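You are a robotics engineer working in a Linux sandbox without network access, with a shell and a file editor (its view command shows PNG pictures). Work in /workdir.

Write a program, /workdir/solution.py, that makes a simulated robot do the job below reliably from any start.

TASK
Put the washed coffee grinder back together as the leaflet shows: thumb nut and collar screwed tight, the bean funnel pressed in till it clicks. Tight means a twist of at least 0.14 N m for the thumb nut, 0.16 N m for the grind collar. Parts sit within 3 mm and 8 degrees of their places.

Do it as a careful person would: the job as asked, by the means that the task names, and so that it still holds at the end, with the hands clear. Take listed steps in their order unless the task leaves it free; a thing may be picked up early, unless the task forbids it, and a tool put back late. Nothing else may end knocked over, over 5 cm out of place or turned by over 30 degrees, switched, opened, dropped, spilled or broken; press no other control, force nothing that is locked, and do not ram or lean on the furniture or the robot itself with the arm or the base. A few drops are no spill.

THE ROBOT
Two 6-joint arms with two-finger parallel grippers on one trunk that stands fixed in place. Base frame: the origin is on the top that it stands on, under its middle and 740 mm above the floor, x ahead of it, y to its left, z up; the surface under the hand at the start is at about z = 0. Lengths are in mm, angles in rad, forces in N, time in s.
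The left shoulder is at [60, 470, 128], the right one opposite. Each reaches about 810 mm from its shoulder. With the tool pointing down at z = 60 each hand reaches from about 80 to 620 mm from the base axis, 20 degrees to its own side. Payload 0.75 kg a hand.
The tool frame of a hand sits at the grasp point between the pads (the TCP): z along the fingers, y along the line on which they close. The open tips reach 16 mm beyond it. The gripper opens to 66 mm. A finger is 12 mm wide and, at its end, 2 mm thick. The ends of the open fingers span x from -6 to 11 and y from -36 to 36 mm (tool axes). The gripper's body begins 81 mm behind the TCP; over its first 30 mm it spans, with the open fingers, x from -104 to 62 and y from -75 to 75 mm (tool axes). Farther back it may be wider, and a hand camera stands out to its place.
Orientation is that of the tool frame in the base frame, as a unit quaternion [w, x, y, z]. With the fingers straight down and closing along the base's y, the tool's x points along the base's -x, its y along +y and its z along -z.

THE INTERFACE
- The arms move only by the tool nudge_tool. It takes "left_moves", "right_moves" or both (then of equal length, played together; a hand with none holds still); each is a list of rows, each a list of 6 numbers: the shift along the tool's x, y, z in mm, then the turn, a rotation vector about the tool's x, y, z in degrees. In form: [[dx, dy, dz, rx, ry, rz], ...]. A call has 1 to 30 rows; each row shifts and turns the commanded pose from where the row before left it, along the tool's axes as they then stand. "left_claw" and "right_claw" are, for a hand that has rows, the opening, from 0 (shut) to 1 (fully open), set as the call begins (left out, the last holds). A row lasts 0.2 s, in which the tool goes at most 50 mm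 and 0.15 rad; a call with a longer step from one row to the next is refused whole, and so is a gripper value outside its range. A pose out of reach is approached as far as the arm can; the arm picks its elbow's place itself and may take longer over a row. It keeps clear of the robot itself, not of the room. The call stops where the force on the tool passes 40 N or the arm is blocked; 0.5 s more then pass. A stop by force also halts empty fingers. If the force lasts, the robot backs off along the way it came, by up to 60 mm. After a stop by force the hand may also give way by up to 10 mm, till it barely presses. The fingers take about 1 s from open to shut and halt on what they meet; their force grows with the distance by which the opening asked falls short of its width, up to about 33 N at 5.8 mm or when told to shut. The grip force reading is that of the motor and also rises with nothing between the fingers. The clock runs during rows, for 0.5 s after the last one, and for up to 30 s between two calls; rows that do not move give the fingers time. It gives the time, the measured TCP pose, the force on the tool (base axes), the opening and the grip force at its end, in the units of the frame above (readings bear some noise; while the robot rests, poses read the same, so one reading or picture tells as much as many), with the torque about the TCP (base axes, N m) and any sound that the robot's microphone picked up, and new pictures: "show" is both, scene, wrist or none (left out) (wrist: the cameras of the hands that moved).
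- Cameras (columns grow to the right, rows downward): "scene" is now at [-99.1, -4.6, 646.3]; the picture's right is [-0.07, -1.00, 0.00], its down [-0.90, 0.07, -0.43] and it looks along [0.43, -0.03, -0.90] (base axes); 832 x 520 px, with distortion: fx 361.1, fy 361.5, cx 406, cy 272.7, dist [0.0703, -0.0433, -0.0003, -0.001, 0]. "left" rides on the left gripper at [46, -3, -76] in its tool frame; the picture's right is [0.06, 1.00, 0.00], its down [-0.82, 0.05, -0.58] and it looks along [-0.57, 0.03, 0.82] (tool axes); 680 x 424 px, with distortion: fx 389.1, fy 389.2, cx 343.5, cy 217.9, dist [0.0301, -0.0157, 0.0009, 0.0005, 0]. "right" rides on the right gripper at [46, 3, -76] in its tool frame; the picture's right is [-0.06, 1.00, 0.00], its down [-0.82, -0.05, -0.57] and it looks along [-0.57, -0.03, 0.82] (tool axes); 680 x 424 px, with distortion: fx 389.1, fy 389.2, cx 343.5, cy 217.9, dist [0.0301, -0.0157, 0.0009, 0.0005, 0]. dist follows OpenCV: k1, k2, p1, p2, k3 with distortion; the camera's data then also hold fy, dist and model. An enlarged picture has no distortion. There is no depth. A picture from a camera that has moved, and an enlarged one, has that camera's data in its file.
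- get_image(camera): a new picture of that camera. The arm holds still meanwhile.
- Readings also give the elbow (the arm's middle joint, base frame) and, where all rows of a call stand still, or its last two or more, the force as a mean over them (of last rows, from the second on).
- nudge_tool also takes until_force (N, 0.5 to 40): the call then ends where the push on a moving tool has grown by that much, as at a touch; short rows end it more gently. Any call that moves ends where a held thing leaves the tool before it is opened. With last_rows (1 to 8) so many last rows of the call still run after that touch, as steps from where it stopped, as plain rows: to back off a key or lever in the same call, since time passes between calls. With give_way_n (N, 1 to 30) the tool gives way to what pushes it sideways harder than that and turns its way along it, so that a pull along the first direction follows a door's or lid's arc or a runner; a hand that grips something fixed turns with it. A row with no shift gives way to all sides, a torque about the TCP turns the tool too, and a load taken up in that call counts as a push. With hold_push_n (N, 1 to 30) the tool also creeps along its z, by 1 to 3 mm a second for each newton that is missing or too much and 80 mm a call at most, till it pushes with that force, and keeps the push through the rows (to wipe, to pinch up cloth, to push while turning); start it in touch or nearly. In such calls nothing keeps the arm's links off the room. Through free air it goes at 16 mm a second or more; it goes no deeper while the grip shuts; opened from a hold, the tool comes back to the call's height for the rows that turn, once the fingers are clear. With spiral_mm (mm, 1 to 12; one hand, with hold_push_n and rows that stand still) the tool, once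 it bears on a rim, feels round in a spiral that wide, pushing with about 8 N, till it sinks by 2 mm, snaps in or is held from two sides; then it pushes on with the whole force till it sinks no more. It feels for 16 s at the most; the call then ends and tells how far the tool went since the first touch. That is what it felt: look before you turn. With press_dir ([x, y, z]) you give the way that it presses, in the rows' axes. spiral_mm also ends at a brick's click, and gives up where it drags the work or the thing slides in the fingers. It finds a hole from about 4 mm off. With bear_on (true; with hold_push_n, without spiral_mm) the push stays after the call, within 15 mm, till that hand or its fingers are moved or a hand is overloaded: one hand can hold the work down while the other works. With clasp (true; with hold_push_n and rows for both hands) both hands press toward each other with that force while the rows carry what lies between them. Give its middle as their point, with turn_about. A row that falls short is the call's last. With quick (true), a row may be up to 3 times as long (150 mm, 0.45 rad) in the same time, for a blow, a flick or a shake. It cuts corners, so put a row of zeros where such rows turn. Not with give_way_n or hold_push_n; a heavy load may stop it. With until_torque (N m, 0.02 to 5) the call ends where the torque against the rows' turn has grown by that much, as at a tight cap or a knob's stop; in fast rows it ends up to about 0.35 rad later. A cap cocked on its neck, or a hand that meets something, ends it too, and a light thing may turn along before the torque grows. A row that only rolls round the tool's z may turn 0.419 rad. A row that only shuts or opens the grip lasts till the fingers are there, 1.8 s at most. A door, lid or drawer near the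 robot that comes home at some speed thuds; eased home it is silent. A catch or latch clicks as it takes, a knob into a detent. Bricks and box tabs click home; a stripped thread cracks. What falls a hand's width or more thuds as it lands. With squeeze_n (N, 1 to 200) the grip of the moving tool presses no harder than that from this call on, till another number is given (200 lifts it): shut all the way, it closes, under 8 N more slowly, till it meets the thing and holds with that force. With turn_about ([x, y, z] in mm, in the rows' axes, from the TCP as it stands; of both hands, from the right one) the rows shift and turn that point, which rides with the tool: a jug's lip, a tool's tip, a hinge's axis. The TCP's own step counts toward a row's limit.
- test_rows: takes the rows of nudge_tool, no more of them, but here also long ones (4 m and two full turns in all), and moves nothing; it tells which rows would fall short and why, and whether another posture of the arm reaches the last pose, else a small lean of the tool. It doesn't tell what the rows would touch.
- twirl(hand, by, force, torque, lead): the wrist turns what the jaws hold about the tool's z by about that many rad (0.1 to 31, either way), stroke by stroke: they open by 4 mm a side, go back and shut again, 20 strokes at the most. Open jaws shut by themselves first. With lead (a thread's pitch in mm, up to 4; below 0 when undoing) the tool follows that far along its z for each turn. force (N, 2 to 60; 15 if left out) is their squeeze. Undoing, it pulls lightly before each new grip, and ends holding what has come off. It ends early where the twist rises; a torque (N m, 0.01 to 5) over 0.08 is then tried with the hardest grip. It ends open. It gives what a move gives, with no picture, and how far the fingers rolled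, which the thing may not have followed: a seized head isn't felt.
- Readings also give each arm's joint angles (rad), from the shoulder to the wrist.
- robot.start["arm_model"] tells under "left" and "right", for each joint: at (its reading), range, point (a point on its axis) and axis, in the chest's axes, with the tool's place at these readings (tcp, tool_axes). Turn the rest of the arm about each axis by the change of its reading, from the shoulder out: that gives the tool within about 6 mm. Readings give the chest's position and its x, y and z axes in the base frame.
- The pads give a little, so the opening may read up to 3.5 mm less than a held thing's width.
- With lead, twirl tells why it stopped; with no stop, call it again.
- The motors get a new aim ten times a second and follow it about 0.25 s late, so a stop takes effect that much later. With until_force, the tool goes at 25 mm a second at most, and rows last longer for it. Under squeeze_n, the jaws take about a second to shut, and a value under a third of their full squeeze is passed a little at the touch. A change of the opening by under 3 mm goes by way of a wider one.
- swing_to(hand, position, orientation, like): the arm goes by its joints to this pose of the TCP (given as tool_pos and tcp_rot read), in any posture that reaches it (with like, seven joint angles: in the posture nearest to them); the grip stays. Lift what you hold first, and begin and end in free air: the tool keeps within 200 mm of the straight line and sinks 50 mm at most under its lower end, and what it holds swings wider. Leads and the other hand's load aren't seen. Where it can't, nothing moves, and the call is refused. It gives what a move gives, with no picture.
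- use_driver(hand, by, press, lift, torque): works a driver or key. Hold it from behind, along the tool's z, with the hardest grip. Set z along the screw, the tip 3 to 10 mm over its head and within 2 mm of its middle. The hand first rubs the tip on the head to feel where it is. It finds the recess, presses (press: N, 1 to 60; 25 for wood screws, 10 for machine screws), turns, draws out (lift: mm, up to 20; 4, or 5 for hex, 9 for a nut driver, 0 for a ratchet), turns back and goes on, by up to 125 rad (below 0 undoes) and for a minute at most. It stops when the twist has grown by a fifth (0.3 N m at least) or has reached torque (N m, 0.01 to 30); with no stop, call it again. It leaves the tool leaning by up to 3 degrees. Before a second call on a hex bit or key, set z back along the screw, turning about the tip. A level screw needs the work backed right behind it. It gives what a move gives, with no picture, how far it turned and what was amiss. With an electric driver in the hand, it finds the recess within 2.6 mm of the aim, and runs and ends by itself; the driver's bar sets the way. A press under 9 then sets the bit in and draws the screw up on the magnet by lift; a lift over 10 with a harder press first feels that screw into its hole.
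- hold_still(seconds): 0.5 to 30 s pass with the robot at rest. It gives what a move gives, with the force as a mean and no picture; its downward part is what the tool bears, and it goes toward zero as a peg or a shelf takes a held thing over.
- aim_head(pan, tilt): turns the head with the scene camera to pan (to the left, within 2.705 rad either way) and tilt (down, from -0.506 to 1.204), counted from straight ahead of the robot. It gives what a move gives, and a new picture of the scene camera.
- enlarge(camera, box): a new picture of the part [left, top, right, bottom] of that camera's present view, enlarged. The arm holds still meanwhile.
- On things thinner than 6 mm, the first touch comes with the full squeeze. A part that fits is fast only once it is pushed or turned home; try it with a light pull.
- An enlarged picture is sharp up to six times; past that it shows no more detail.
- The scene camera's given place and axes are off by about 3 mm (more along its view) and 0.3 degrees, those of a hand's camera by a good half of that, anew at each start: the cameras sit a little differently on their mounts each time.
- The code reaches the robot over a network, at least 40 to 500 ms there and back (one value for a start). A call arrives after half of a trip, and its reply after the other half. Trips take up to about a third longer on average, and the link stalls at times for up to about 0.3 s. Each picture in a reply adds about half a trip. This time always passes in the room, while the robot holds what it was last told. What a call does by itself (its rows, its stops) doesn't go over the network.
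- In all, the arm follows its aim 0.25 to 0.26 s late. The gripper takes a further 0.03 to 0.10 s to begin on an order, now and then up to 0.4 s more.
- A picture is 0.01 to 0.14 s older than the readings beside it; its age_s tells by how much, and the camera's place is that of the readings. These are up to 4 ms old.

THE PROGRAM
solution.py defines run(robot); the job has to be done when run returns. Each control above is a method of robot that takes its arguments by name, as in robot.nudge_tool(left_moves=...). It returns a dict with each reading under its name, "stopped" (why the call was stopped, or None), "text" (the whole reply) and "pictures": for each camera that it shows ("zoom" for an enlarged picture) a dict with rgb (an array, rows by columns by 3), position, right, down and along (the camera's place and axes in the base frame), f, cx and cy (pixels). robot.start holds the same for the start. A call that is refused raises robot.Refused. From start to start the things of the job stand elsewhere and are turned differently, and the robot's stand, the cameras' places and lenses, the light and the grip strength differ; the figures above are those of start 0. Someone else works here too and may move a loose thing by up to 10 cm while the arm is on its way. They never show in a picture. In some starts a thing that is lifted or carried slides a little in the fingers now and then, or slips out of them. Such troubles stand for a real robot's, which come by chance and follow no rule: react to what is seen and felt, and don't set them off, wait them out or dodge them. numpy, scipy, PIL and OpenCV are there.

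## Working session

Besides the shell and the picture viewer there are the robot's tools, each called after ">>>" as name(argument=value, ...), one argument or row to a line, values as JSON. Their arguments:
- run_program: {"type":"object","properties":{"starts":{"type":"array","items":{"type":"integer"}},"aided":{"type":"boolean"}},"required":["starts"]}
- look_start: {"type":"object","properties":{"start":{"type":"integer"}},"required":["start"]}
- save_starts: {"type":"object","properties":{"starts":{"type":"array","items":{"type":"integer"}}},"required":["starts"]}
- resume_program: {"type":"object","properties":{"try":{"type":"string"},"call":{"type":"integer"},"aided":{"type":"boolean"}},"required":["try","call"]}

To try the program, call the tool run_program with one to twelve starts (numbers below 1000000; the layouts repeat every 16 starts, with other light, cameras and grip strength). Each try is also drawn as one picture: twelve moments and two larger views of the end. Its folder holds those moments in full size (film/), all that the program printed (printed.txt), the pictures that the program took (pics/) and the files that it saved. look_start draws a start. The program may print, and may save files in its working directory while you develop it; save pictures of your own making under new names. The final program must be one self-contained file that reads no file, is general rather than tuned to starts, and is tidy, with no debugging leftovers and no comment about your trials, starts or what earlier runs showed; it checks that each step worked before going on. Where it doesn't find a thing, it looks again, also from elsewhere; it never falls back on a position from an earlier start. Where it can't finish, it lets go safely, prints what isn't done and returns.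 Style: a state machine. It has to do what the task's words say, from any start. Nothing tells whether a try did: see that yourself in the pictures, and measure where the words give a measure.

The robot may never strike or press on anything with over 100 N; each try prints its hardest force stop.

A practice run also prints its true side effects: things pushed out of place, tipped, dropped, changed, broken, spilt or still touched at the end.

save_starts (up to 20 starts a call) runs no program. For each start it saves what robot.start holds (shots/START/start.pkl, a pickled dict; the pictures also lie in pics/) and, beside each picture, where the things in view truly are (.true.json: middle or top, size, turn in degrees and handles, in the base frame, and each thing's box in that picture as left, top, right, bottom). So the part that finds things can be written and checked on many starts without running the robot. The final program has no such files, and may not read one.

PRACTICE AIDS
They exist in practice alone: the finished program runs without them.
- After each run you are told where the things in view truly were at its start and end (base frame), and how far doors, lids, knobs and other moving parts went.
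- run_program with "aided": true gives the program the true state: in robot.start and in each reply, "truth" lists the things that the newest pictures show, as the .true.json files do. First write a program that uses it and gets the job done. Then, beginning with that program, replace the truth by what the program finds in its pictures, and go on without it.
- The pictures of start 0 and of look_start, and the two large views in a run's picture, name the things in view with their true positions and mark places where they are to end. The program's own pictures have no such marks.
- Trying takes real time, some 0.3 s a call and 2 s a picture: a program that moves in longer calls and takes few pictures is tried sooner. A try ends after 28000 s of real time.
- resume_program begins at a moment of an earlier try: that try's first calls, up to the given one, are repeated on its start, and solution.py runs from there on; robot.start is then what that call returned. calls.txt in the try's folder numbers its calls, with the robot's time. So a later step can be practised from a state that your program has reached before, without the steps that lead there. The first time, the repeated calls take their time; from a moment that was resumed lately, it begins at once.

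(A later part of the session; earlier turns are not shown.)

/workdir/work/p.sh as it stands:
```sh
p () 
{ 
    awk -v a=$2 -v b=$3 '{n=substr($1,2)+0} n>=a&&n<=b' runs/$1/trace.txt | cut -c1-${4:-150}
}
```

```bash
cd /workdir && source work/p.sh; p 022_start74 255 460 170
```

```text
#255 547s    roll -0.61 True tilt 1.6 screwed 5.79 twist 0.13 gap 22.2
#256 548s    roll -0.65 True tilt 1.5 screwed 5.80 twist 0.09 gap 22.2
#257 550s    roll -0.69 True tilt 1.6 screwed 5.80 twist 0.06 gap 22.4
#258 551s    roll -0.89 True tilt 1.4 screwed 5.81 twist 0.08 gap 22.2
#259 553s    roll -0.93 True tilt 1.5 screwed 5.84 twist 0.03 gap 22.2
#260 554s    roll -1.13 True tilt 1.4 screwed 5.85 twist 0.12 gap 22.4
#261 556s    roll -1.17 True tilt 1.3 screwed 5.88 twist 0.07 gap 22.4
#262 557s    roll -1.36 True tilt 1.2 screwed 5.89 twist 0.12 gap 22.4
#263 559s    roll -1.40 True tilt 0.9 screwed 5.92 twist 0.13 gap 22.4
#264 560s    roll -1.44 True tilt 1.1 screwed 5.92 twist 0.13 gap 22.4
#265 562s    roll -1.48 True tilt 1.1 screwed 5.93 twist 0.20 gap 22.4
#266 563s    roll -1.51 True tilt 1.0 screwed 5.94 twist 0.22 gap 22.4
#267 565s    roll -1.55 True tilt 0.8 screwed 5.94 twist 0.21 gap 22.2
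#268 566s    roll -1.59 True tilt 1.0 screwed 5.95 twist 0.22 gap 22.2
#269 568s    gap 37 -> 37.2 0.0 z 198.7
#271 570s    fit grinder body  0.81 n641 s0 [ 0.1 -0.1 -0.  -0.  -0.  -0.1]
#271 570s    fit grinder body wide 0.81 n641 s0 [ 0.1 -0.1 -0.  -0.  -0.  -0.1]
#271 570s -- check
#272 573s    fit grinder body  0.78 n206 s0 [ 0.1  0.  -0.5 -0.  -0.1 -0.1]
#272 573s    fit thumb nut  0.62 n76 s0 [-0.   0.   0.3 -0.   0.   0. ]
#272 573s    fit thumb nut wide 0.77 n77 s0 [ 0.5  0.5  2.5 -0.4 -0.4  0. ]
#272 573s    seated thumb nut [0.5 0.4 2.5] tilt 0.6
#272 573s    TRUTH thumb nut [-0.1  0. ] [187.0, 201.0] yaw 101.0 tilt 0 | body [325.0, 40.0, 99.0] -90.0 0
#272 573s -- tick_off
#272 573s -- choose
#272 573s ===== ring burr left at [341.2 223.7  -0. ] tilt 0 lean 16 skew [0. 0. 0.] rest None
#272 573s -- approach
#273 577s    gap 61.8 -> 61.4 0.1 z 235.6
#275 584s    fit ring burr  0.74 n129 s0 [ 0.9 -1.2  0.2 -0.1 -0.   0. ]
#275 584s    fit ring burr wide 0.74 n129 s0 [ 1.  -1.2 -0.  -0.   0.   0.1]
#275 584s    fit ring burr  0.80 n128 s0 [-0.  -0.1 -0.2  0.  -0.  -1.1]
#275 584s    fit grind collar  0.00 n0 s0 [ 0.  0.  0.  0. -0. -0.]
#275 584s    fit silicone seal  0.93 n60 s0 [-0.4  0.1  0.2  0.   0.   0.1]
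#275 584s ===== ring burr left at [341.2 223.7  -0. ] tilt 0 lean 16 skew [0. 0. 0.] rest None
#275 584s -- hover
#277 589s    fit ring burr  0.74 n202 s0 [-0.2 -0.6  0.1  0.   0.  -0.2]
#277 589s    fit ring burr wide 0.74 n202 s0 [-0.2 -0.6  0.1 -0.   0.  -0.2]
#277 589s -- take
#280 595s    bear 0 z 30.4 F [0.7, -0.9, -1.2] M [0.08, 0.04, -0.05] gap 61.4
#281 597s    gap 0 -> 42.8 32.5 z 30.5
#283 600s    fit ring burr  0.79 n223 s0 [ 0.1 -0.3  0.3  0.2  0.   0.1]
#283 600s    fit ring burr wide 0.80 n223 s0 [ 0.1 -0.3  0.3  0.2  0.   0.1]
#283 600s -- carry
#284 600s    fit grinder body  0.82 n641 s0 [ 0. -0. -0. -0. -0. -0.]
#284 600s    fit grinder body wide 0.82 n641 s0 [ 0.1 -0.  -0.  -0.  -0.  -0. ]
#285 607s    !! {'stopped': 'stopped in row 10 (left hand): the held thing left the tool; the commanded pose is now the measured one'}
#285 607s TROUBLE carry a part slipped out of the fingers
#285 607s    TRUTH ring burr [-46.1 210. ] [0.0, 23.0] yaw -26.0 tilt 180 | body [325.0, 40.0, 99.0] -90.0 0
#285 607s -- recover
#286 609s    gap 51.8 -> 52.1 0.0 z 206.2
#287 611s -- choose
#287 611s -- survey
#295 616s    fit grinder body  0.81 n503 s0 [ 0. -0.  0.  0.  0.  0.]
#295 616s    fit grinder body wide 0.81 n502 s0 [ 0.1 -0.   0.   0.   0.   0. ]
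#295 616s    fit grind collar  0.72 n148 s0 [-0.1  0.   0.  -0.  -0.   0. ]
#295 616s    fit silicone seal  0.98 n75 s0 [-0. -0.  0.  0. -0.  0.]
#295 616s    fit bean funnel  0.54 n367 s0 [ 0. -0. -0.  0.  0. -0.]
#295 616s    fit finger guard  0.79 n164 s0 [-0. -0. -0. -0. -0.  0.]
#295 616s    fit funnel lid  0.78 n115 s0 [ 0. -0. -0.  0.  0. -0.]
#295 616s    fit ring burr  0.58 n50 s5 [ -0.2   1.2 -15.1  -3.8  -0.5  -0. ]
#295 616s    fit ring burr  0.79 n78 s0 [ 0.   0.  -0.  -0.   0.   0.2]
#295 616s    missing [] True
#295 616s -- calibrate
#295 616s -- seek
#295 616s -- choose
#295 616s ===== ring burr left at [309.7 252.2  -0. ] tilt 0 lean 16 skew [0. 0. 0.] rest None
#295 616s -- approach
#296 645s    gap 61.8 -> 62.1 0.1 z 295.2
#298 649s    fit ring burr  0.75 n116 s0 [-0.6 -0.3 -0.9 -0.   0.1 -0. ]
#298 649s    fit ring burr wide 0.75 n116 s0 [-0.6 -0.3 -0.9  0.1  0.1 -0. ]
#298 649s    turn unclear
#298 649s    fit grind collar  0.73 n117 s0 [ 0.3 -0.4  0.1 -0.   0.   0.2]
#298 649s    fit silicone seal  0.94 n81 s0 [-0.3  0.3  0.6  0.1 -0.   0.1]
#298 649s -- hover
#300 654s    fit ring burr  0.75 n197 s1 [ 0.6  0.4  0.9  0.  -0.   0. ]
#300 654s    fit ring burr wide 0.75 n197 s0 [ 0.6  0.4  0.9 -0.1 -0.1  0. ]
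#300 654s    turn unclear
#300 654s -- take
#307 666s    bear 0 z 29.8 F [-0.3, -0.1, -1.3] M [-0.01, 0.0, 0.04] gap 62.1
#308 668s    gap 0 -> 42.6 32.7 z 30.0
#310 671s    fit ring burr  0.63 n234 s1 [ 0.9 -0.   0.4 -0.2 -0.1 -0.9]
#310 671s    fit ring burr wide 0.64 n236 s0 [ 0.9 -0.   0.4 -0.2 -0.1 -1. ]
#310 671s    turn unclear
#310 671s -- carry
#311 671s    fit grinder body  0.81 n641 s0 [ 0. -0. -0. -0. -0. -0.]
#311 671s    fit grinder body wide 0.81 n641 s0 [ 0. -0. -0. -0. -0. -0.]
#313 684s -- align
#314 685s    fit ring burr  0.71 n235 s1 [-0.2  0.   0.3 -0.  -0.  -0.1]
#314 685s    fit ring burr wide 0.73 n234 s0 [-0.3 -0.   0.6 -0.  -0.1  1.5]
#314 685s    fit grinder body  0.83 n127 s0 [-0.3  1.1  0.1  0.2 -0.1  0.1]
#314 685s    fit thumb nut  0.61 n12 s0 [-0.1  0.2 -0.3  0.2  0.2  0. ]
#314 685s    fit cone burr  0.87 n14 s0 [ 0.1 -0.  -0.1 -0.  -0.  -0. ]
#314 685s    sighted [  1.3   0.5 214.2] doubt 0.52
#314 685s    TRUTH ring burr [1.9 0. ] [214.0, 237.0] yaw -114.0 tilt 180 | body [325.0, 40.0, 99.0] -90.0 0
#316 689s    fit ring burr  0.68 n217 s0 [-0.  0.  0. -0.  0. -0.]
#316 689s    fit ring burr wide 0.71 n215 s0 [-0.1 -0.   0.1 -0.  -0.  -1.2]
#316 689s    fit grinder body  0.75 n137 s0 [ 0.1  0.1  0.4 -0.  -0.   0. ]
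#316 689s    sighted [  0.6  -0.4 185.3] doubt 0.40
#316 689s    TRUTH ring burr [ 0.9 -1. ] [185.0, 209.0] yaw -114.0 tilt 180 | body [325.0, 40.0, 99.0] -90.0 0
#317 691s    aligned [  0.2  -0.2 180.8]
#317 691s -- insert
#318 693s    push 2 [  0.1   0.3 173.5] F [10.6, -13.1, 3.5] M [0.19, 0.15, -0.03] gap 42.6
#319 695s    push 2 [ -0.2   0.7 168.2] F [7.6, -10.4, 1.6] M [0.18, 0.12, -0.04] gap 42.6
#319 695s -- let_go
#320 696s    bear 0 z 197.5 F [3.3, -4.2, -0.4] M [0.05, -0.06, 0.0] gap 42.6
#321 698s    gap 53.8 -> 53.6 0.1 z 197.6
#322 700s -- check
#323 701s    fit grinder body  0.78 n159 s0 [-0.2  0.4 -0.2  0.1 -0.   0. ]
#323 701s    fit ring burr  0.51 n116 s5 [ 0.7 -0.  -1.2 -0.2  1.4 -0. ]
#323 701s    fit ring burr wide 0.78 n107 s0 [ 0.7  0.  -3.6  0.2 -0.   0.1]
#323 701s TROUBLE check the ring burr does not sit right
#323 701s    TRUTH ring burr [-0.1  0. ] [164.0, 187.0] yaw -114.0 tilt 180 | body [325.0, 40.0, 99.0] -90.0 0
#323 701s -- recover
#324 703s    gap 53.6 -> 53.6 0.0 z 224.8
#325 706s -- choose
#325 706s -- survey
#333 712s    fit grinder body  0.81 n484 s0 [ 0. -0.  0.  0.  0.  0.]
#333 712s    fit grinder body wide 0.81 n483 s0 [ 0.1 -0.   0.   0.   0.   0. ]
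#333 712s    fit ring burr  0.71 n55 s0 [-0.1  0.  -0.1 -0.1  0.1 -0.1]
#333 712s    fit grind collar  0.71 n148 s0 [-0.  0.  0. -0.  0.  0.]
#333 712s    fit silicone seal  0.98 n75 s0 [-0. -0.  0.  0. -0.  0.]
#333 712s    fit bean funnel  0.54 n367 s0 [ 0. -0. -0.  0.  0. -0.]
#333 712s    fit finger guard  0.79 n164 s0 [-0. -0. -0. -0. -0.  0.]
#333 712s    fit funnel lid  0.78 n115 s0 [ 0. -0. -0.  0.  0. -0.]
#333 712s    missing [] True
#333 712s -- calibrate
#333 712s -- seek
#333 712s -- choose
#333 712s -- inspect
#334 723s    gap 66.0 -> 65.5 0.0 z 299.7
#336 729s    fit grinder body  0.79 n185 s0 [-0.3 -0.1 -0.4  0.1 -0.1 -0.1]
#336 729s    fit ring burr  0.28 n84 s0 [ 0.  -0.  -0.   0.   0.   0.2]
#336 729s    fit ring burr wide 0.62 n79 s0 [ 0.6 -0.3 -3.4  0.2  0.8  0.6]
#336 729s    seated ring burr [ 0.2  0.6 -3.4] tilt 0.8
#336 729s    TRUTH ring burr [-0.1  0. ] [164.0, 187.0] yaw -114.0 tilt 180 | body [325.0, 40.0, 99.0] -90.0 0
#336 729s ===== ring burr left at [359.   43.1 164.6] tilt 1 lean 16 skew [0. 0. 0.] rest None
#336 729s -- approach
#337 735s    gap 61.8 -> 61.6 0.0 z 259.4
#339 738s    fit ring burr  0.66 n60 s0 [-0.4  0.2  0.5 -0.   0.2 -0. ]
#339 738s    fit ring burr wide 0.66 n59 s0 [-0.7  0.3  0.2 -0.   0.2  0. ]
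#339 738s    turn unclear
#339 738s -- hover
#341 742s    fit ring burr  0.71 n111 s1 [ 0.5 -0.5 -0.6  0.  -0.5 -0.1]
#341 742s    fit ring burr wide 0.72 n112 s0 [ 0.4 -0.5 -0.7  0.1 -0.4 -0.1]
#341 742s    fit ring burr  0.71 n124 s0 [-0.  -0.  -0.  -0.1 -0.   0.3]
#341 742s ===== ring burr left at [359.   43.3 164.7] tilt 0 lean 16 skew [0. 0. 0.] rest None
#341 742s -- approach
#343 752s    fit ring burr  0.56 n77 s0 [ 0.3  0.2 -0.4 -0.  -0.1 -0.1]
#343 752s    fit ring burr wide 0.56 n77 s0 [ 0.4  0.3 -0.2 -0.  -0.  -0. ]
#343 752s    turn unclear
#343 752s -- hover
#345 756s    fit ring burr  0.59 n136 s0 [ 0.  -0.4 -0.4 -0.  -0.2 -0.1]
#345 756s    fit ring burr wide 0.59 n137 s0 [ 0.  -0.4 -0.4  0.  -0.1 -0.1]
#345 756s    turn unclear
#345 756s -- take
#349 764s    bear 0 z 195.0 F [4.6, -9.4, 4.0] M [0.16, 0.18, 0.05] gap 61.6
#350 766s    gap 0 -> 41.4 32.3 z 197.5
#352 769s    fit ring burr  0.69 n196 s0 [ 0.3 -0.1  0.1  0.1 -0.2 -0.2]
#352 769s    fit ring burr wide 0.71 n198 s1 [ 0.3 -0.1  0.1  0.1 -0.2  3.5]
#352 769s    turn unclear
#352 769s -- carry
#353 769s    fit grinder body  0.80 n594 s0 [ 0. -0. -0.  0. -0. -0.]
#353 769s    fit grinder body wide 0.80 n594 s0 [ 0. -0. -0. -0. -0. -0.]
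#354 775s -- align
#355 776s    fit ring burr  0.69 n213 s0 [ 0.   0.   0.   0.1 -0.   0. ]
#355 776s    fit ring burr wide 0.70 n215 s0 [ 0.   0.1  0.1  0.3  0.1 -0.7]
#355 776s    fit grinder body  0.71 n87 s0 [ 0.3 -1.   1.  -0.2  0.   0.1]
#355 776s    fit thumb nut  0.74 n19 s1 [-0.6 -0.1 -0.7 -0.1  0.4 -0. ]
#355 776s    fit cone burr  0.50 n12 s0 [ 0.1  0.1 -0.   0.  -0.   0. ]
#355 776s    sighted [  0.    0.1 212.9] doubt 0.56
#355 776s    TRUTH ring burr [-0.1  0. ] [213.0, 236.0] yaw 179.0 tilt 180 | body [325.0, 40.0, 99.0] -90.0 0
#357 781s    fit ring burr  0.68 n192 s0 [-0.  0. -0.  0.  0. -0.]
#357 781s    fit ring burr wide 0.70 n192 s0 [-0.1  0.  -0.1  0.2  0.3  1.3]
#357 781s    fit grinder body  0.72 n129 s0 [-0.3 -0.   0.1 -0.1  0.   0. ]
#357 781s    sighted [ -0.1  -0.5 186.2] doubt 0.39
#357 781s    TRUTH ring burr [-0.1 -1. ] [186.0, 209.0] yaw 179.0 tilt 180 | body [325.0, 40.0, 99.0] -90.0 0
#361 788s    aligned [  0.2   0.2 181.9]
#361 788s -- insert
#362 790s    push 2 [  1.3   0.3 176.3] F [8.2, -13.4, 2.7] M [0.23, 0.07, 0.02] gap 41.4
#363 793s    push 2 [  0.8  -0.2 171.3] F [0.2, 0.0, 1.8] M [0.03, 0.09, -0.03] gap 41.4
#364 795s    push 2 [ -0.2   0.6 167.9] F [-2.6, 4.6, -1.7] M [-0.28, -0.12, 0.05] gap 41.4
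#364 795s -- let_go
#365 797s    bear 0 z 200.7 F [-0.5, 0.9, -3.8] M [-0.2, -0.11, -0.01] gap 41.4
#366 798s    gap 53.8 -> 53.6 0.2 z 200.9
#367 801s -- check
#368 802s    fit grinder body  0.83 n155 s0 [ 0.4 -0.  -0.   0.   0.  -0. ]
#368 802s    fit ring burr  0.32 n125 s1 [ 0.3  0.3 -0.3 -0.5  0.4 -0.1]
#368 802s    fit ring burr wide 0.62 n120 s0 [ 0.8  0.6 -3.5 -0.2 -0.5 -0.5]
#368 802s TROUBLE check the ring burr does not sit right
#368 802s    TRUTH ring burr [-0.1  0. ] [164.0, 187.0] yaw 179.0 tilt 180 | body [325.0, 40.0, 99.0] -90.0 0
#368 802s -- recover
#369 804s    gap 53.6 -> 53.6 0.0 z 229.0
#370 806s -- choose
#370 806s -- survey
#378 812s    fit grinder body  0.81 n481 s0 [ 0. -0.  0.  0.  0.  0.]
#378 812s    fit grinder body wide 0.81 n482 s0 [ 0.1 -0.   0.   0.   0.   0. ]
#378 812s    fit ring burr  0.70 n54 s0 [-0.1 -0.  -0.1 -0.1  0.1 -0. ]
#378 812s    fit grind collar  0.70 n148 s0 [-0.  0.  0. -0.  0.  0.]
#378 812s    fit silicone seal  0.98 n75 s0 [-0. -0.  0.  0. -0.  0.]
#378 812s    fit bean funnel  0.53 n367 s0 [ 0. -0. -0.  0.  0. -0.]
#378 812s    fit finger guard  0.79 n164 s0 [-0. -0. -0. -0. -0.  0.]
#378 812s    fit funnel lid  0.77 n115 s0 [ 0. -0. -0.  0.  0. -0.]
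#378 812s    missing [] True
#378 812s -- calibrate
#378 812s -- seek
#378 812s -- choose
#378 812s -- inspect
#379 827s    gap 66.0 -> 65.9 0.1 z 299.2
#381 832s    fit grinder body  0.82 n210 s0 [ 0.1 -0.1 -0.8  0.   0.  -0. ]
#381 832s    fit ring burr  0.27 n75 s0 [ 0.1  0.  -0.  -0.   0.1  0. ]
#381 832s    fit ring burr wide 0.63 n71 s0 [ 0.4  0.3 -3.3 -1.7  1.  -0.1]
#381 832s    seated ring burr [-0.3  0.4 -3.3] tilt 1.9
#381 832s    TRUTH ring burr [-0.1  0. ] [164.0, 187.0] yaw 179.0 tilt 180 | body [325.0, 40.0, 99.0] -90.0 0
#381 832s ===== ring burr left at [358.4  42.9 164.7] tilt 2 lean 24 skew [0. 0. 0.] rest None
#381 832s -- approach
#382 838s    gap 61.8 -> 61.9 0.0 z 262.8
#384 842s    fit ring burr  0.59 n76 s0 [-0.4  0.2  0.6  0.4 -0.1 -0.5]
#384 842s    fit ring burr wide 0.59 n76 s0 [-0.7  0.1  0.2  0.4 -0.1 -0.5]
#384 842s    turn unclear
#384 842s -- hover
#386 846s    fit ring burr  0.59 n121 s1 [ 0.1 -0.3 -0.6  0.4 -0.6 -0.3]
#386 846s    fit ring burr wide 0.61 n125 s1 [ 0.1 -0.3 -0.7  0.5 -0.7 -0.3]
#386 846s    fit ring burr  0.65 n129 s0 [-0.   0.  -0.   0.2  0.1 -0.5]
#386 846s ===== ring burr left at [357.9  43.2 164.8] tilt 1 lean 8 skew [0. 0. 0.] rest [350. 200.]
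#386 846s -- approach
#388 854s    fit ring burr  0.66 n77 s0 [ 0.3  0.   0.6 -0.  -0.  -0.1]
#388 854s    fit ring burr wide 0.66 n77 s0 [ 0.3  0.1  0.6 -0.  -0.  -0.2]
#388 854s    turn unclear
#388 854s -- hover
#390 858s    fit ring burr  0.61 n132 s0 [-0.2  0.3 -0.2  0.1  0.1 -0.1]
#390 858s    fit ring burr wide 0.61 n132 s0 [-0.2  0.3 -0.2  0.1  0.1 -0.1]
#390 858s    turn unclear
#390 858s -- take
#395 868s    bear 0 z 193.4 F [5.0, -9.1, 1.5] M [-0.08, 0.0, -0.01] gap 61.9
#396 870s    gap 0 -> 50.0 32.9 z 193.5
#396 870s TROUBLE take the fingers did not close on the ring burr
#396 870s    TRUTH ring burr [-0.1  0. ] [164.0, 187.0] yaw 179.0 tilt 180 | body [325.0, 40.0, 99.0] -90.0 0
#396 870s -- recover
#397 872s    gap 51.8 -> 51.5 0.0 z 192.6
#398 874s -- choose
#398 874s -- survey
#406 880s    fit grinder body  0.81 n478 s0 [ 0. -0.  0.  0.  0.  0.]
#406 880s    fit grinder body wide 0.81 n479 s0 [0.1 0.  0.  0.  0.  0. ]
#406 880s    fit ring burr  0.68 n57 s0 [-0.  -0.1 -0.1  0.  -0.  -0. ]
#406 880s    fit grind collar  0.70 n148 s0 [-0.  0.  0. -0. -0.  0.]
#406 880s    fit silicone seal  0.98 n75 s0 [-0. -0.  0.  0. -0.  0.]
#406 880s    fit bean funnel  0.54 n367 s0 [ 0. -0. -0.  0.  0. -0.]
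#406 880s    fit finger guard  0.80 n164 s0 [-0. -0. -0. -0. -0.  0.]
#406 880s    fit funnel lid  0.77 n115 s0 [ 0. -0. -0.  0.  0. -0.]
#406 880s    missing [] True
#406 880s -- calibrate
#406 880s -- seek
#406 880s -- choose
#406 880s -- inspect
#407 894s    gap 66.0 -> 65.9 0.1 z 298.4
#409 899s    fit grinder body  0.80 n257 s0 [-1.2 -0.   0.6  0.   0.   0. ]
#409 899s    fit ring burr  0.30 n67 s0 [-0.   0.1 -0.1 -0.1 -0.   0.1]
#409 899s    fit ring burr wide 0.69 n60 s0 [ 0.4  0.3 -3.1 -0.8  1.1 -0.8]
#409 899s    seated ring burr [-0.3  0.4 -3.1] tilt 1.3
#409 899s    TRUTH ring burr [-0.1  0. ] [164.0, 187.0] yaw 179.0 tilt 180 | body [325.0, 40.0, 99.0] -90.0 0
#409 899s ===== ring burr left at [358.4  43.  164.9] tilt 1 lean 24 skew [0. 0. 0.] rest None
#409 899s -- approach
#410 904s    gap 61.8 -> 61.9 0.0 z 304.3
#412 907s    fit ring burr  0.62 n84 s0 [ 0.2  0.2  0.2 -0.6 -0.1  0.3]
#412 907s    fit ring burr wide 0.63 n87 s0 [ 0.4  0.4  0.6 -0.7 -0.1  0.4]
#412 907s    turn unclear
#412 907s -- hover
#414 912s    fit ring burr  0.59 n112 s1 [-0.1 -0.9 -0.5  0.3 -0.2 -0.1]
#414 912s    fit ring burr wide 0.60 n112 s0 [-0.2 -0.9 -0.6  0.4 -0.2 -0.1]
#414 912s    fit ring burr  0.61 n127 s0 [-0.   0.   0.   0.1  0.   0.2]
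#414 912s ===== ring burr left at [358.4  43.2 164.9] tilt 1 lean 8 skew [0. 0. 0.] rest [390. 200.]
#414 912s -- approach
#416 920s    fit ring burr  0.59 n76 s0 [-0.7  0.4 -0.2  0.1  0.1 -0.1]
#416 920s    fit ring burr wide 0.60 n71 s0 [-0.6  0.3  0.1  0.   0.  -0. ]
#416 920s    fit ring burr  0.65 n74 s0 [ 0.  -0.   0.2 -0.   0.  -0.1]
#416 920s ===== ring burr left at [358.4  43.1 164.9] tilt 1 lean 8 skew [0. 0. 0.] rest [390. 200.]
#416 920s -- hover
#418 928s    fit ring burr  0.57 n128 s0 [ 0.6  0.1 -0.6  0.   0.   0.3]
#418 928s    fit ring burr wide 0.58 n130 s0 [ 0.6  0.1 -0.7  0.   0.1  0.6]
#418 928s    fit ring burr  0.62 n131 s0 [ 0.  -0.  -0.   0.   0.  -0.3]
#418 928s ===== ring burr left at [358.4  43.  164.9] tilt 1 lean 8 skew [0. 0. 0.] rest [390. 240.]
#418 928s -- approach
#420 936s    fit ring burr  0.65 n75 s0 [-0.4 -0.3  0.5 -0.1  0.  -0.1]
#420 936s    fit ring burr wide 0.67 n76 s0 [-0.6  0.2  0.9 -0.1 -0.  -0. ]
#420 936s    turn unclear
#420 936s -- hover
#422 941s    fit ring burr  0.54 n126 s0 [ 0.2  0.  -0.2  0.  -0.  -0.1]
#422 941s    fit ring burr wide 0.54 n127 s0 [ 0.2  0.1 -0.2  0.   0.  -0.2]
#422 941s    fit ring burr  0.61 n131 s0 [ 0.  -0.   0.   0.   0.   0.3]
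#422 941s ===== ring burr left at [358.4  43.1 164.9] tilt 1 lean 8 skew [0. 0. 0.] rest [310. 200.]
#422 941s -- approach
#424 948s    fit ring burr  0.69 n58 s0 [ 0.2  0.1  0.2 -0.  -0.   0. ]
#424 948s    fit ring burr wide 0.69 n58 s0 [ 0.2  0.1  0.2 -0.  -0.  -0. ]
#424 948s    fit ring burr  0.75 n52 s0 [ 0.   0.   0.1 -0.   0.  -0. ]
#424 948s ===== ring burr left at [358.4  43.1 164.9] tilt 1 lean 8 skew [0. 0. 0.] rest [350. 200.]
#424 948s -- hover
#426 955s    fit ring burr  0.56 n120 s0 [ 0.1  0.1 -0.4  0.1 -0.   0.1]
#426 955s    fit ring burr wide 0.56 n113 s0 [ 0.1  0.1 -0.4  0.1  0.  -0.1]
#426 955s    turn unclear
#426 955s -- take
#432 966s    bear 0 z 193.8 F [1.9, -3.1, 0.8] M [0.06, 0.05, -0.01] gap 61.9
#433 968s    gap 0 -> 42.4 32.8 z 198.7
#435 972s    fit ring burr  0.68 n205 s2 [ 0.2  0.4  1.7  0.4  0.  -0.1]
#435 972s    fit ring burr wide 0.70 n203 s0 [0.2 0.5 1.9 0.6 0.1 1.3]
#435 972s    fit ring burr  0.71 n205 s0 [-0.   0.   0.1  0.   0.  -0.1]
#435 972s -- set_down
#437 982s    fit ring burr  0.62 n219 s1 [ 0.  -0.2  0.  -0.5 -0.2 -0.1]
#437 982s    fit ring burr wide 0.67 n219 s0 [ 0.  -0.4 -0.1 -1.2 -0.2 -1.7]
#439 986s    push 2 [ -6.6 157.5  -0.2] F [-1.7, 1.8, 5.1] M [-0.06, 0.15, 0.07] gap 42.4
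#440 987s    gap 61.8 -> 61.4 0.0 z 31.4
#442 990s    fit ring burr  0.70 n178 s0 [ 0.6  0.2 -0.4  0.   0.   0.9]
#442 990s -- choose
#442 990s ===== ring burr left at [350.7 199.6  -0. ] tilt 0 lean 24 skew [0. 0. 0.] rest None
#442 990s -- approach
#444 998s    fit ring burr  0.77 n100 s0 [-0.5  0.  -0.8  0.   0.  -0. ]
#444 998s    fit ring burr wide 0.78 n100 s0 [-0.6  0.1 -1.2  0.1 -0.1  0. ]
#444 998s    turn unclear
#444 998s    fit grind collar  0.00 n0 s0 [-0. -0.  0. -0.  0. -0.]
#444 998s    fit silicone seal  0.00 n0 s0 [ 0.  0.  0. -0.  0.  0.]
#444 998s -- hover
#446 1002s    fit ring burr  0.81 n187 s1 [-0.6  0.1  0.8 -0.2 -0.  -0.1]
#446 1002s    fit ring burr wide 0.81 n187 s0 [-0.6  0.1  0.7 -0.2  0.  -0.1]
#446 1002s    turn unclear
#446 1002s -- take
#449 1008s    bear 0 z 30.7 F [-4.5, 3.5, -1.4] M [-0.1, -0.2, 0.15] gap 61.4
#450 1010s    gap 0 -> 42.4 32.6 z 31.2
#452 1013s    fit ring burr  0.74 n229 s0 [ 0.1 -0.2  0.6 -0.2 -0.  -0.4]
#452 1013s    fit ring burr wide 0.74 n230 s0 [ 0.1 -0.2  0.7 -0.2 -0.  -0.5]
#452 1013s    turn unclear
#452 1013s -- carry
#453 1013s    fit grinder body  0.81 n641 s0 [ 0.  0. -0. -0. -0. -0.]
#453 1013s    fit grinder body wide 0.81 n641 s0 [ 0. -0. -0. -0. -0. -0.]
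#455 1024s -- align
#456 1025s    fit ring burr  0.73 n229 s0 [ 0.1 -0.1 -0.  -0.  -0.1 -0.2]
#456 1025s    fit ring burr wide 0.73 n230 s0 [ 0.2 -0.1  0.  -0.  -0.2 -0.7]
#456 1025s    fit grinder body  0.89 n81 s0 [-0.3  1.2  0.4  0.1  0.1  0.2]
#456 1025s    fit thumb nut  0.76 n9 s0 [-0.2 -0.2 -0.  -0.1  0.1  0. ]
#456 1025s    fit cone burr  0.74 n2 s0 [ 0. -0. -0. -0.  0.  0.]
#457 1025s    fit grinder body  0.80 n405 s0 [ 0. -0.  0. -0.  0.  0.]
#457 1025s    fit thumb nut  0.59 n20 s0 [-0.1 -0.  -0.2 -0.   0.   0. ]
#457 1025s    fit cone burr  0.64 n19 s0 [-0.  0.  0.  0. -0.  0.]
#457 1025s    fit ring burr  0.71 n78 s0 [ 0.3 -0.2  0.2  0.1  0.  -0. ]
#457 1025s    sighted [ -0.    0.5 214.2] doubt 0.34
#457 1025s    TRUTH ring burr [-0.1  0. ] [214.0, 237.0] yaw -98.0 tilt 180 | body [325.0, 40.0, 99.0] -90.0 0
#459 1031s    fit ring burr  0.68 n213 s0 [ 0.1 -0.   0.  -0.  -0.1  0.1]
#459 1031s    fit ring burr wide 0.69 n213 s0 [ 0.2 -0.1  0.1 -0.  -0.2  0.3]
#459 1031s    fit grinder body  0.74 n128 s1 [ 0.3 -0.3  0.6 -0.  -0.1  0.1]
#459 1031s    sighted [ -0.9  -0.5 185.5] doubt 0.38
#459 1031s    TRUTH ring burr [-1.1 -1. ] [186.0, 209.0] yaw -98.0 tilt 180 | body [325.0, 40.0, 99.0] -90.0 0
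#460 1033s    aligned [  0.5   0.2 180.8]
#460 1033s -- insert
```

```bash
cd /workdir && source work/p.sh; grep -n "reach_thread" runs/022_start77/trace.txt | head -3; p 022_start77 150 290 130 | grep -v "fit "
```

```text
354:#245 554s -- reach_thread
586:#421 910s -- reach_thread
#152 364s    bear 0 z 20.6 F [0.4, -1.5, -1.6] M [0.22, 0.12, -0.01] gap 46.9
#153 366s    gap 0 -> 27.8 32.7 z 20.7
#155 368s -- set_down
#160 385s    push 2 [-262.4  139.7   -1.1] F [-1.5, 4.0, 2.9] M [-0.21, -0.07, -0.02] gap 27.8
#161 387s    gap 46.6 -> 46.9 0.1 z 17.9
#163 390s -- choose
#164 395s ===== cone burr right at [149.8  79.2  -0. ] tilt 0 lean 16 skew [0. 0. 0.] rest None
#164 395s -- approach
#165 396s    gap 46.6 -> 46.7 0.0 z 297.8
#167 402s -- hover
#169 405s -- take
#173 411s    bear 0 z 21.1 F [-0.5, -1.3, -1.7] M [0.24, 0.05, -0.04] gap 46.7
#174 412s    gap 0 -> 27.8 33.1 z 21.8
#176 415s -- carry
#178 423s -- align
#179 424s    sighted [  0.2   1.  219.6] doubt 0.58
#179 424s    TRUTH cone burr [0.9 1. ] [219.0, 241.0] yaw 7.0 tilt 0 | body [375.0, -60.0, 99.0] -90.0 0
#182 428s    sighted [  0.6   0.3 204.9] doubt 0.47
#182 428s    TRUTH cone burr [0.9 1. ] [204.0, 227.0] yaw 6.0 tilt 1 | body [375.0, -60.0, 99.0] -90.0 0
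#184 432s    aligned [  0.6   0.1 201.6]
#184 432s -- insert
#185 433s    push 2 [  0.5  -0.  194.9] F [8.8, 11.5, 3.6] M [-0.13, 0.16, 0.03] gap 27.8
#186 435s    push 2 [  0.3  -0.2 187.7] F [8.6, 11.1, 2.5] M [-0.1, 0.14, 0.0] gap 27.8
#187 436s    push 2 [ -0.1   0.4 182.8] F [9.6, 12.3, 4.7] M [-0.12, 0.21, -0.03] gap 27.8
#188 438s    push 2 [ -0.4  -0.1 180.7] F [7.9, 9.7, 5.1] M [-0.1, 0.16, -0.05] gap 27.8
#189 444s    push 13 [ -0.6  -0.1 175.1] F [-8.3, -11.2, -4.4] M [0.22, -0.1, 0.0] gap 27.8
#190 447s    push 2 [ -0.6  -0.1 172.4] F [-1.5, -2.5, 3.7] M [-0.02, -0.07, -0.08] gap 27.8
#190 447s -- let_go
#191 448s    bear 0 z 194.7 F [3.9, 4.4, -1.0] M [-0.13, -0.02, -0.04] gap 27.8
#192 449s    gap 38.6 -> 38.9 0.0 z 194.8
#193 451s -- check
#194 452s    seated cone burr [-0.  0.  0.] tilt 0.1
#194 452s    TRUTH cone burr [-0.1  0. ] [164.0, 186.0] yaw 3.0 tilt 0 | body [375.0, -60.0, 99.0] -90.0 0
#194 452s -- tick_off
#194 452s -- choose
#195 460s ===== thumb nut left at [505.7 274.7  -0. ] tilt 0 lean 16 skew [0. 0. 0.] rest [270.  80.]
#195 460s -- approach
#196 462s    gap 43.0 -> 43.0 0.1 z 302.9
#198 466s -- hover
#200 468s -- take
#202 471s    bear 0 z 19.3 F [-4.5, 2.6, -1.7] M [-0.03, -0.22, -0.06] gap 43.0
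#203 473s    gap 0 -> 23.9 33.4 z 19.1
#205 475s -- set_down
#209 485s    push 2 [-141.2  141.6   -0.7] F [-0.2, -1.4, 2.5] M [0.25, 0.03, -0.06] gap 23.7
#210 486s    gap 43.0 -> 42.8 0.0 z 17.5
#212 489s -- choose
#213 494s ===== thumb nut right at [269.9  80.4  -0. ] tilt 0 lean 16 skew [0. 0. 0.] rest None
#213 494s -- approach
#214 496s    gap 43.0 -> 42.8 0.1 z 298.2
#216 502s -- hover
#218 505s -- take
#222 512s    bear 0 z 20.2 F [-0.4, -2.8, -1.5] M [0.16, -0.09, 0.02] gap 42.8
#223 513s    gap 0 -> 23.7 33.1 z 20.6
#225 516s -- carry
#228 527s -- align
#229 528s    sighted [ -1.6   0.2 218.8] doubt 0.48
#229 528s    TRUTH thumb nut [-2.1  0. ] [219.0, 233.0] yaw 145.0 tilt 0 | body [375.0, -60.0, 99.0] -90.0 0
#231 531s    sighted [  0.3   0.5 206.8] doubt 0.44
#231 531s    TRUTH thumb nut [-0.1  0. ] [207.0, 221.0] yaw 145.0 tilt 0 | body [375.0, -60.0, 99.0] -90.0 0
#239 544s    aligned [ -0.6  -0.4 204. ]
#239 544s -- insert
#240 545s    push 2 [  0.7   0.7 198.3] F [11.0, 12.7, 5.5] M [-0.23, 0.03, 0.01] gap 23.7
#241 548s    push 2 [  0.3   0.7 193.5] F [8.7, 10.5, 4.4] M [-0.1, 0.24, -0.01] gap 23.5
#242 549s    push 2 [  0.1   0.7 192.3] F [10.6, 11.5, 4.7] M [-0.26, 0.12, -0.02] gap 23.2
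#242 549s -- let_go
#243 551s    bear 0 z 212.6 F [-5.8, -7.1, -5.6] M [0.15, -0.24, -0.05] gap 23.2
#244 552s    gap 35 -> 35.2 0.2 z 213.0
#245 554s -- reach_thread
#246 555s    gap 43.0 -> 43.2 0.1 z 241.5
#252 568s    seated thumb nut [-0.1 -0.1  6.6] tilt 0.2
#252 568s    TRUTH thumb nut [-0.1  0. ] [192.0, 206.0] yaw 137.0 tilt 0 | body [375.0, -60.0, 99.0] -90.0 0
#252 568s -- regrip
#254 571s    bear 4.0 z 202.7 F [13.9, 17.0, 5.6] M [-0.2, 0.02, -0.02] gap 43.2
#255 572s    gap 0 -> 23.5 33.2 z 202.2
#255 572s -- screw
#256 576s    roll 2.65 True tilt 3.9 screwed 0.00 twist 0.02 gap 22.3
#256 576s -- wind_back
#257 577s    gap 37 -> 37.5 0.1 z 203.9
#258 581s    roll -2.85 True tilt 3.6 screwed 0.88 twist 0.01 gap 37.5
#258 581s -- regrip
#260 583s    bear 4.0 z 205.2 F [7.8, 9.6, 4.7] M [-0.18, 0.13, 0.01] gap 37.5
#261 584s    gap 0 -> 22.3 32.8 z 202.2
#261 584s -- screw
#262 589s    roll 2.64 True tilt 3.2 screwed 0.88 twist 0.05 gap 22.3
#262 589s -- wind_back
#263 590s    gap 37 -> 37.3 0.0 z 202.1
#264 594s    roll -2.84 True tilt 3.6 screwed 1.75 twist -0.01 gap 37.3
#264 594s -- regrip
#266 597s    bear 4.0 z 205.6 F [11.7, 13.7, 6.5] M [-0.2, 0.07, -0.03] gap 37.3
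#267 598s    gap 0 -> 22.3 33.4 z 205.6
#267 598s -- screw
#268 603s    roll 2.65 True tilt 4.0 screwed 1.75 twist 0.04 gap 22.3
#268 603s -- wind_back
#269 604s    gap 37 -> 37.5 0.1 z 206.1
#270 608s    roll -2.84 True tilt 3.9 screwed 2.62 twist -0.05 gap 37.5
#270 608s -- regrip
#275 615s    bear 4.0 z 201.5 F [6.3, 6.9, 2.1] M [0.03, -0.14, -0.01] gap 37.5
#276 616s    gap 0 -> 22.3 33.4 z 202.2
#276 616s -- screw
#277 621s    roll 2.65 True tilt 2.4 screwed 2.62 twist 0.04 gap 22.3
#277 621s -- wind_back
#278 622s    gap 37 -> 37.3 0.1 z 202.5
#279 626s    roll -2.85 True tilt 2.4 screwed 3.50 twist -0.01 gap 37.3
#279 626s -- regrip
#281 629s    bear 4.0 z 198.7 F [15.0, 18.2, 6.4] M [-0.23, 0.07, -0.03] gap 37.3
#282 630s    gap 0 -> 22.3 32.4 z 198.8
#282 630s -- screw
#283 636s    roll 2.64 True tilt 2.2 screwed 3.50 twist 0.09 gap 22.3
#283 636s -- wind_back
#284 638s    gap 37 -> 37.3 0.1 z 200.0
#285 641s    roll -2.85 True tilt 2.2 screwed 4.37 twist 0.02 gap 37.3
#285 641s -- regrip
#290 649s    bear 4.0 z 201.6 F [10.9, 14.6, 5.7] M [-0.17, 0.06, -0.03] gap 37.3
```

```bash
cd /workdir && for r in runs/022_start*; do echo $r; awk '/===== thumb nut/{f=1} /===== ring/{f=0} f' $r/trace.txt | grep -E "gap 0 ->|seated|TRUTH thumb" | sed -E 's/^#[0-9]+ [0-9]+s +//' | cut -c1-60 | tr '\n' ';' | sed 's/gap 0 -> //g'; echo; awk '/===== thumb nut/{f=1} /===== ring/{f=0} f' $r/trace.txt | grep roll | tail -12 | awk '{printf "%s/%s ", $9,$11}'; echo; done
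```

```text
runs/022_start72
23.4 33.1 z 19.3;TRUTH thumb nut [ 0.9 -1. ] [217.0, 231.0] yaw -178.0 tilt 0;TRUTH thumb nut [-0.1  0. ] [206.0, 220.0] yaw -178.0 tilt 0;seated thumb nut [-0.1 -0.   6.5] tilt 0.0;TRUTH thumb nut [-0.1  0. ] [192.0, 206.0] yaw -179.0 tilt 0;23.0 33.0 z 205.1;22.2 33.1 z 201.7;22.2 32.9 z 205.6;22.2 32.8 z 200.2;22.2 32.9 z 201.8;22.2 32.6 z 200.3;22.2 32.9 z 204.5;22.6 32.8 z 199.1;seated thumb nut [-0.1 -0.1  0.8] tilt 1.7;TRUTH thumb nut [-0.1  0. ] [186.0, 200.0] yaw -179.0 tilt 0;
5.92/0.17 5.95/0.17 5.95/0.18 5.96/0.20 5.96/0.27 5.97/0.26 5.98/0.26 5.98/0.30 5.99/0.29 6.00/0.32 6.00/0.38 6.01/0.47 
runs/022_start73
23.8 31.1 z 18.9;TRUTH thumb nut [-0.1  0. ] [218.0, 232.0] yaw 124.0 tilt 0 ;TRUTH thumb nut [-0.1  0. ] [206.0, 220.0] yaw 124.0 tilt 0 ;seated thumb nut [-0.1 -0.2  7.1] tilt 0.9;TRUTH thumb nut [-0.1  0. ] [192.0, 206.0] yaw 125.0 tilt 0 ;22.8 31.3 z 207.1;22.4 30.9 z 207.0;22.4 30.6 z 209.2;22.4 31.2 z 208.6;22.4 30.8 z 208.9;22.4 30.5 z 207.7;22.4 30.8 z 206.7;22.8 30.7 z 206.1;seated thumb nut [-0.  -0.   0.2] tilt 0.1;TRUTH thumb nut [-0.1  0. ] [186.0, 200.0] yaw 124.0 tilt 0 ;
5.92/0.12 5.95/0.11 5.96/0.14 5.97/0.15 5.97/0.19 5.98/0.21 5.98/0.26 5.99/0.28 6.00/0.27 6.00/0.33 6.01/0.29 6.01/0.47 
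runs/022_start74
23.6 32.8 z 19.6;TRUTH thumb nut [-0.1 -1. ] [218.0, 232.0] yaw 84.0 tilt 0 |;TRUTH thumb nut [-0.1 -1. ] [206.0, 220.0] yaw 85.0 tilt 0 |;seated thumb nut [-0.1  0.2  6.4] tilt 0.2;TRUTH thumb nut [-0.1  0. ] [192.0, 206.0] yaw 85.0 tilt 0 |;22.2 32.6 z 204.8;22.2 32.9 z 208.9;22.2 32.8 z 206.5;22.2 32.6 z 206.8;22.2 32.6 z 200.5;22.2 32.9 z 200.7;22.6 33.0 z 197.3;seated thumb nut [0.5 0.4 2.5] tilt 0.6;TRUTH thumb nut [-0.1  0. ] [187.0, 201.0] yaw 101.0 tilt 0 ;
5.80/0.06 5.81/0.08 5.84/0.03 5.85/0.12 5.88/0.07 5.89/0.12 5.92/0.13 5.92/0.13 5.93/0.20 5.94/0.22 5.94/0.21 5.95/0.22 
runs/022_start75
22.3 33.1 z 23.0;TRUTH thumb nut [ 3.9 -2. ] [217.0, 231.0] yaw -54.0 tilt 0 ;TRUTH thumb nut [-1.1  1. ] [207.0, 221.0] yaw -53.0 tilt 0 ;seated thumb nut [0.1 0.1 7.9] tilt 0.3;TRUTH thumb nut [-0.1  0. ] [192.0, 206.0] yaw -53.0 tilt 0 ;23.8 32.7 z 207.8;23.8 32.6 z 212.6;23.8 33.3 z 210.1;23.8 33.0 z 209.0;23.8 33.3 z 206.9;23.8 33.0 z 204.0;23.8 33.0 z 205.8;23.8 33.2 z 208.5;seated thumb nut [-0.2  0.   1.2] tilt 2.1;TRUTH thumb nut [-0.1  0. ] [186.0, 200.0] yaw -53.0 tilt 0 ;
5.92/0.16 5.95/0.20 5.96/0.03 5.97/0.05 6.00/0.24 6.03/0.27 6.03/0.29 6.04/0.27 6.05/0.31 6.05/0.33 6.06/0.41 6.06/0.47 
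runs/022_start76
22.2 33.3 z 20.0;TRUTH thumb nut [-2.1  0. ] [218.0, 232.0] yaw -172.0 tilt 0;TRUTH thumb nut [-0.1  1. ] [205.0, 220.0] yaw -171.0 tilt 0;seated thumb nut [0.3 0.3 7.5] tilt 0.6;TRUTH thumb nut [-0.1  0. ] [192.0, 206.0] yaw -172.0 tilt 0;22.8 33.0 z 207.3;22.2 33.5 z 205.5;22.2 33.1 z 205.5;22.2 33.0 z 204.1;22.2 32.8 z 203.8;22.2 33.0 z 203.2;22.2 33.3 z 204.4;22.5 32.4 z 201.7;seated thumb nut [-0.4 -0.1  1.3] tilt 1.6;TRUTH thumb nut [-0.1  0. ] [186.0, 200.0] yaw -172.0 tilt 0;
5.92/0.13 5.95/0.15 5.96/0.19 5.96/0.23 5.97/0.18 5.98/0.20 5.98/0.26 5.99/0.26 5.99/0.26 6.00/0.31 6.01/0.27 6.01/0.52 
runs/022_start77
23.9 33.4 z 19.1;23.7 33.1 z 20.6;TRUTH thumb nut [-2.1  0. ] [219.0, 233.0] yaw 145.0 tilt 0 ;TRUTH thumb nut [-0.1  0. ] [207.0, 221.0] yaw 145.0 tilt 0 ;seated thumb nut [-0.1 -0.1  6.6] tilt 0.2;TRUTH thumb nut [-0.1  0. ] [192.0, 206.0] yaw 137.0 tilt 0 ;23.5 33.2 z 202.2;22.3 32.8 z 202.2;22.3 33.4 z 205.6;22.3 33.4 z 202.2;22.3 32.4 z 198.8;22.3 32.4 z 201.7;23.0 32.3 z 196.7;seated thumb nut [ 0.1 -0.2  2.2] tilt 0.2;TRUTH thumb nut [-0.1  0. ] [188.0, 202.0] yaw -38.0 tilt 0 ;
5.44/0.16 5.44/0.12 5.45/0.09 5.46/0.19 5.46/0.16 5.47/0.22 5.47/0.24 5.48/0.29 5.48/0.30 5.49/0.26 5.50/0.29 5.50/0.32 
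runs/022_start78
24.0 21.9 z 20.1;TRUTH thumb nut [-1.1 -1. ] [218.0, 232.0] yaw 143.0 tilt 0 ;TRUTH thumb nut [-0.1  1. ] [205.0, 219.0] yaw 143.0 tilt 0 ;seated thumb nut [-0.1 -0.1  6.1] tilt 0.1;TRUTH thumb nut [-0.1  0. ] [192.0, 206.0] yaw 156.0 tilt 0 ;24.0 22.4 z 207.1;22.5 21.7 z 200.6;22.5 22.3 z 204.2;22.5 21.5 z 200.7;22.5 22.0 z 200.0;22.5 22.6 z 200.4;22.5 22.0 z 199.4;23.4 22.1 z 197.1;seated thumb nut [0.  0.  0.2] tilt 0.1;TRUTH thumb nut [-0.1  0. ] [186.0, 200.0] yaw 141.0 tilt 0 ;
5.92/0.16 5.92/0.17 5.93/0.17 5.93/0.23 5.94/0.21 5.95/0.25 5.95/0.24 5.96/0.28 5.96/0.27 5.97/0.30 5.98/0.31 5.98/0.35 
runs/022_start79
23.9 32.9 z 20.5;TRUTH thumb nut [ 0.9 -1. ] [219.0, 233.0] yaw 61.0 tilt 0 |;TRUTH thumb nut [-1.1  0. ] [205.0, 219.0] yaw 60.0 tilt 0 |;seated thumb nut [-0.  -0.   6.4] tilt 0.1;TRUTH thumb nut [-0.1  0. ] [192.0, 206.0] yaw 61.0 tilt 0 |;22.2 33.1 z 206.5;22.2 33.3 z 201.9;22.2 32.5 z 199.8;22.2 32.8 z 203.3;22.2 33.3 z 202.5;22.4 33.1 z 198.6;22.2 32.7 z 200.8;22.2 33.3 z 199.0;seated thumb nut [-0.1  0.1  0.6] tilt 1.2;TRUTH thumb nut [-0.1  0. ] [186.0, 200.0] yaw 3.0 tilt 0 | ;
6.01/0.04 6.04/0.08 6.07/0.17 6.10/0.20 6.10/0.22 6.11/0.23 6.12/0.25 6.12/0.25 6.13/0.28 6.13/0.28 6.14/0.30 6.15/0.35 
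runs/022_start80
23.4 33.1 z 20.0;TRUTH thumb nut [1.9 2. ] [216.0, 230.0] yaw -33.0 tilt 0 | ;TRUTH thumb nut [-0.1 -1. ] [206.0, 220.0] yaw -33.0 tilt 0 ;seated thumb nut [0.3 0.  8.3] tilt 0.7;TRUTH thumb nut [-0.1  0. ] [192.0, 206.0] yaw -31.0 tilt 0 ;22.3 33.0 z 204.6;22.4 33.2 z 206.6;22.4 33.1 z 208.7;22.4 33.5 z 208.7;22.3 33.0 z 203.5;22.3 32.8 z 202.5;22.3 33.4 z 200.1;seated thumb nut [-0.  -0.1  0.2] tilt 0.2;TRUTH thumb nut [-0.1  0. ] [186.0, 200.0] yaw -42.0 tilt 0 ;
5.96/0.16 5.97/0.17 5.97/0.23 5.98/0.15 5.99/0.19 5.99/0.22 6.00/0.23 6.01/0.25 6.01/0.25 6.02/0.27 6.02/0.26 6.03/0.32 
runs/022_start81
22.4 33.0 z 20.0;TRUTH thumb nut [-0.1 -1. ] [219.0, 233.0] yaw 66.0 tilt 0 |;TRUTH thumb nut [ 1.9 -2. ] [205.0, 219.0] yaw 67.0 tilt 0 |;seated thumb nut [-0.2  0.3  6.9] tilt 0.5;TRUTH thumb nut [-0.1  0. ] [192.0, 206.0] yaw 67.0 tilt 0 |;23.5 32.7 z 210.5;23.6 33.1 z 205.4;23.5 32.9 z 202.1;22.4 32.7 z 202.1;22.3 33.0 z 202.7;22.3 32.7 z 199.8;23.5 32.2 z 203.1;22.4 33.8 z 206.6;seated thumb nut [-0.1  0.  -0.3] tilt 0.1;TRUTH thumb nut [-0.1  0. ] [186.0, 200.0] yaw 67.0 tilt 0 |;
5.96/0.09 5.98/0.13 5.99/0.12 6.00/0.15 6.00/0.20 6.01/0.22 6.02/0.22 6.02/0.26 6.03/0.31 6.03/0.25 6.04/0.28 6.05/0.49 
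runs/022_start82
23.6 20.9 z 17.9;TRUTH thumb nut [-1.1 -1. ] [219.0, 233.0] yaw -80.0 tilt 1 ;TRUTH thumb nut [1.9 0. ] [207.0, 221.0] yaw -80.0 tilt 0 | ;seated thumb nut [-0.1  0.1  6.7] tilt 0.1;TRUTH thumb nut [-0.1  0. ] [192.0, 206.0] yaw -79.0 tilt 0 ;23.0 20.6 z 209.8;22.6 21.3 z 206.5;22.6 20.9 z 208.4;22.6 20.8 z 209.0;22.6 21.2 z 207.1;22.6 21.4 z 206.6;22.6 20.9 z 206.0;23.2 21.4 z 204.8;seated thumb nut [ 0.  -0.   0.2] tilt 0.2;TRUTH thumb nut [-0.1  0. ] [186.0, 200.0] yaw -130.0 tilt 0;
6.04/0.13 6.05/0.18 6.06/0.16 6.06/0.20 6.07/0.22 6.07/0.26 6.08/0.31 6.09/0.29 6.09/0.29 6.10/0.33 6.10/0.34 6.11/0.31 
runs/022_start83
22.4 32.7 z 17.7;TRUTH thumb nut [0.9 3. ] [219.0, 233.0] yaw -143.0 tilt 1 |;TRUTH thumb nut [-0.1  1. ] [208.0, 222.0] yaw -143.0 tilt 0;seated thumb nut [-0.  -0.1  6.2] tilt 0.1;TRUTH thumb nut [-0.1  0. ] [192.0, 206.0] yaw -143.0 tilt 0;22.4 32.8 z 209.3;22.4 32.9 z 211.0;22.4 32.5 z 208.1;22.4 32.6 z 204.9;22.4 33.0 z 205.9;22.4 32.9 z 205.0;22.4 32.7 z 205.2;23.1 32.9 z 203.6;seated thumb nut [0.  0.  0.4] tilt 0.1;TRUTH thumb nut [-0.1  0. ] [186.0, 200.0] yaw -158.0 tilt 0;
5.83/0.06 5.86/0.07 5.89/0.00 5.92/0.07 5.95/0.18 5.98/0.28 5.99/0.25 5.99/0.30 6.00/0.30 6.01/0.27 6.01/0.27 6.02/0.47 
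```

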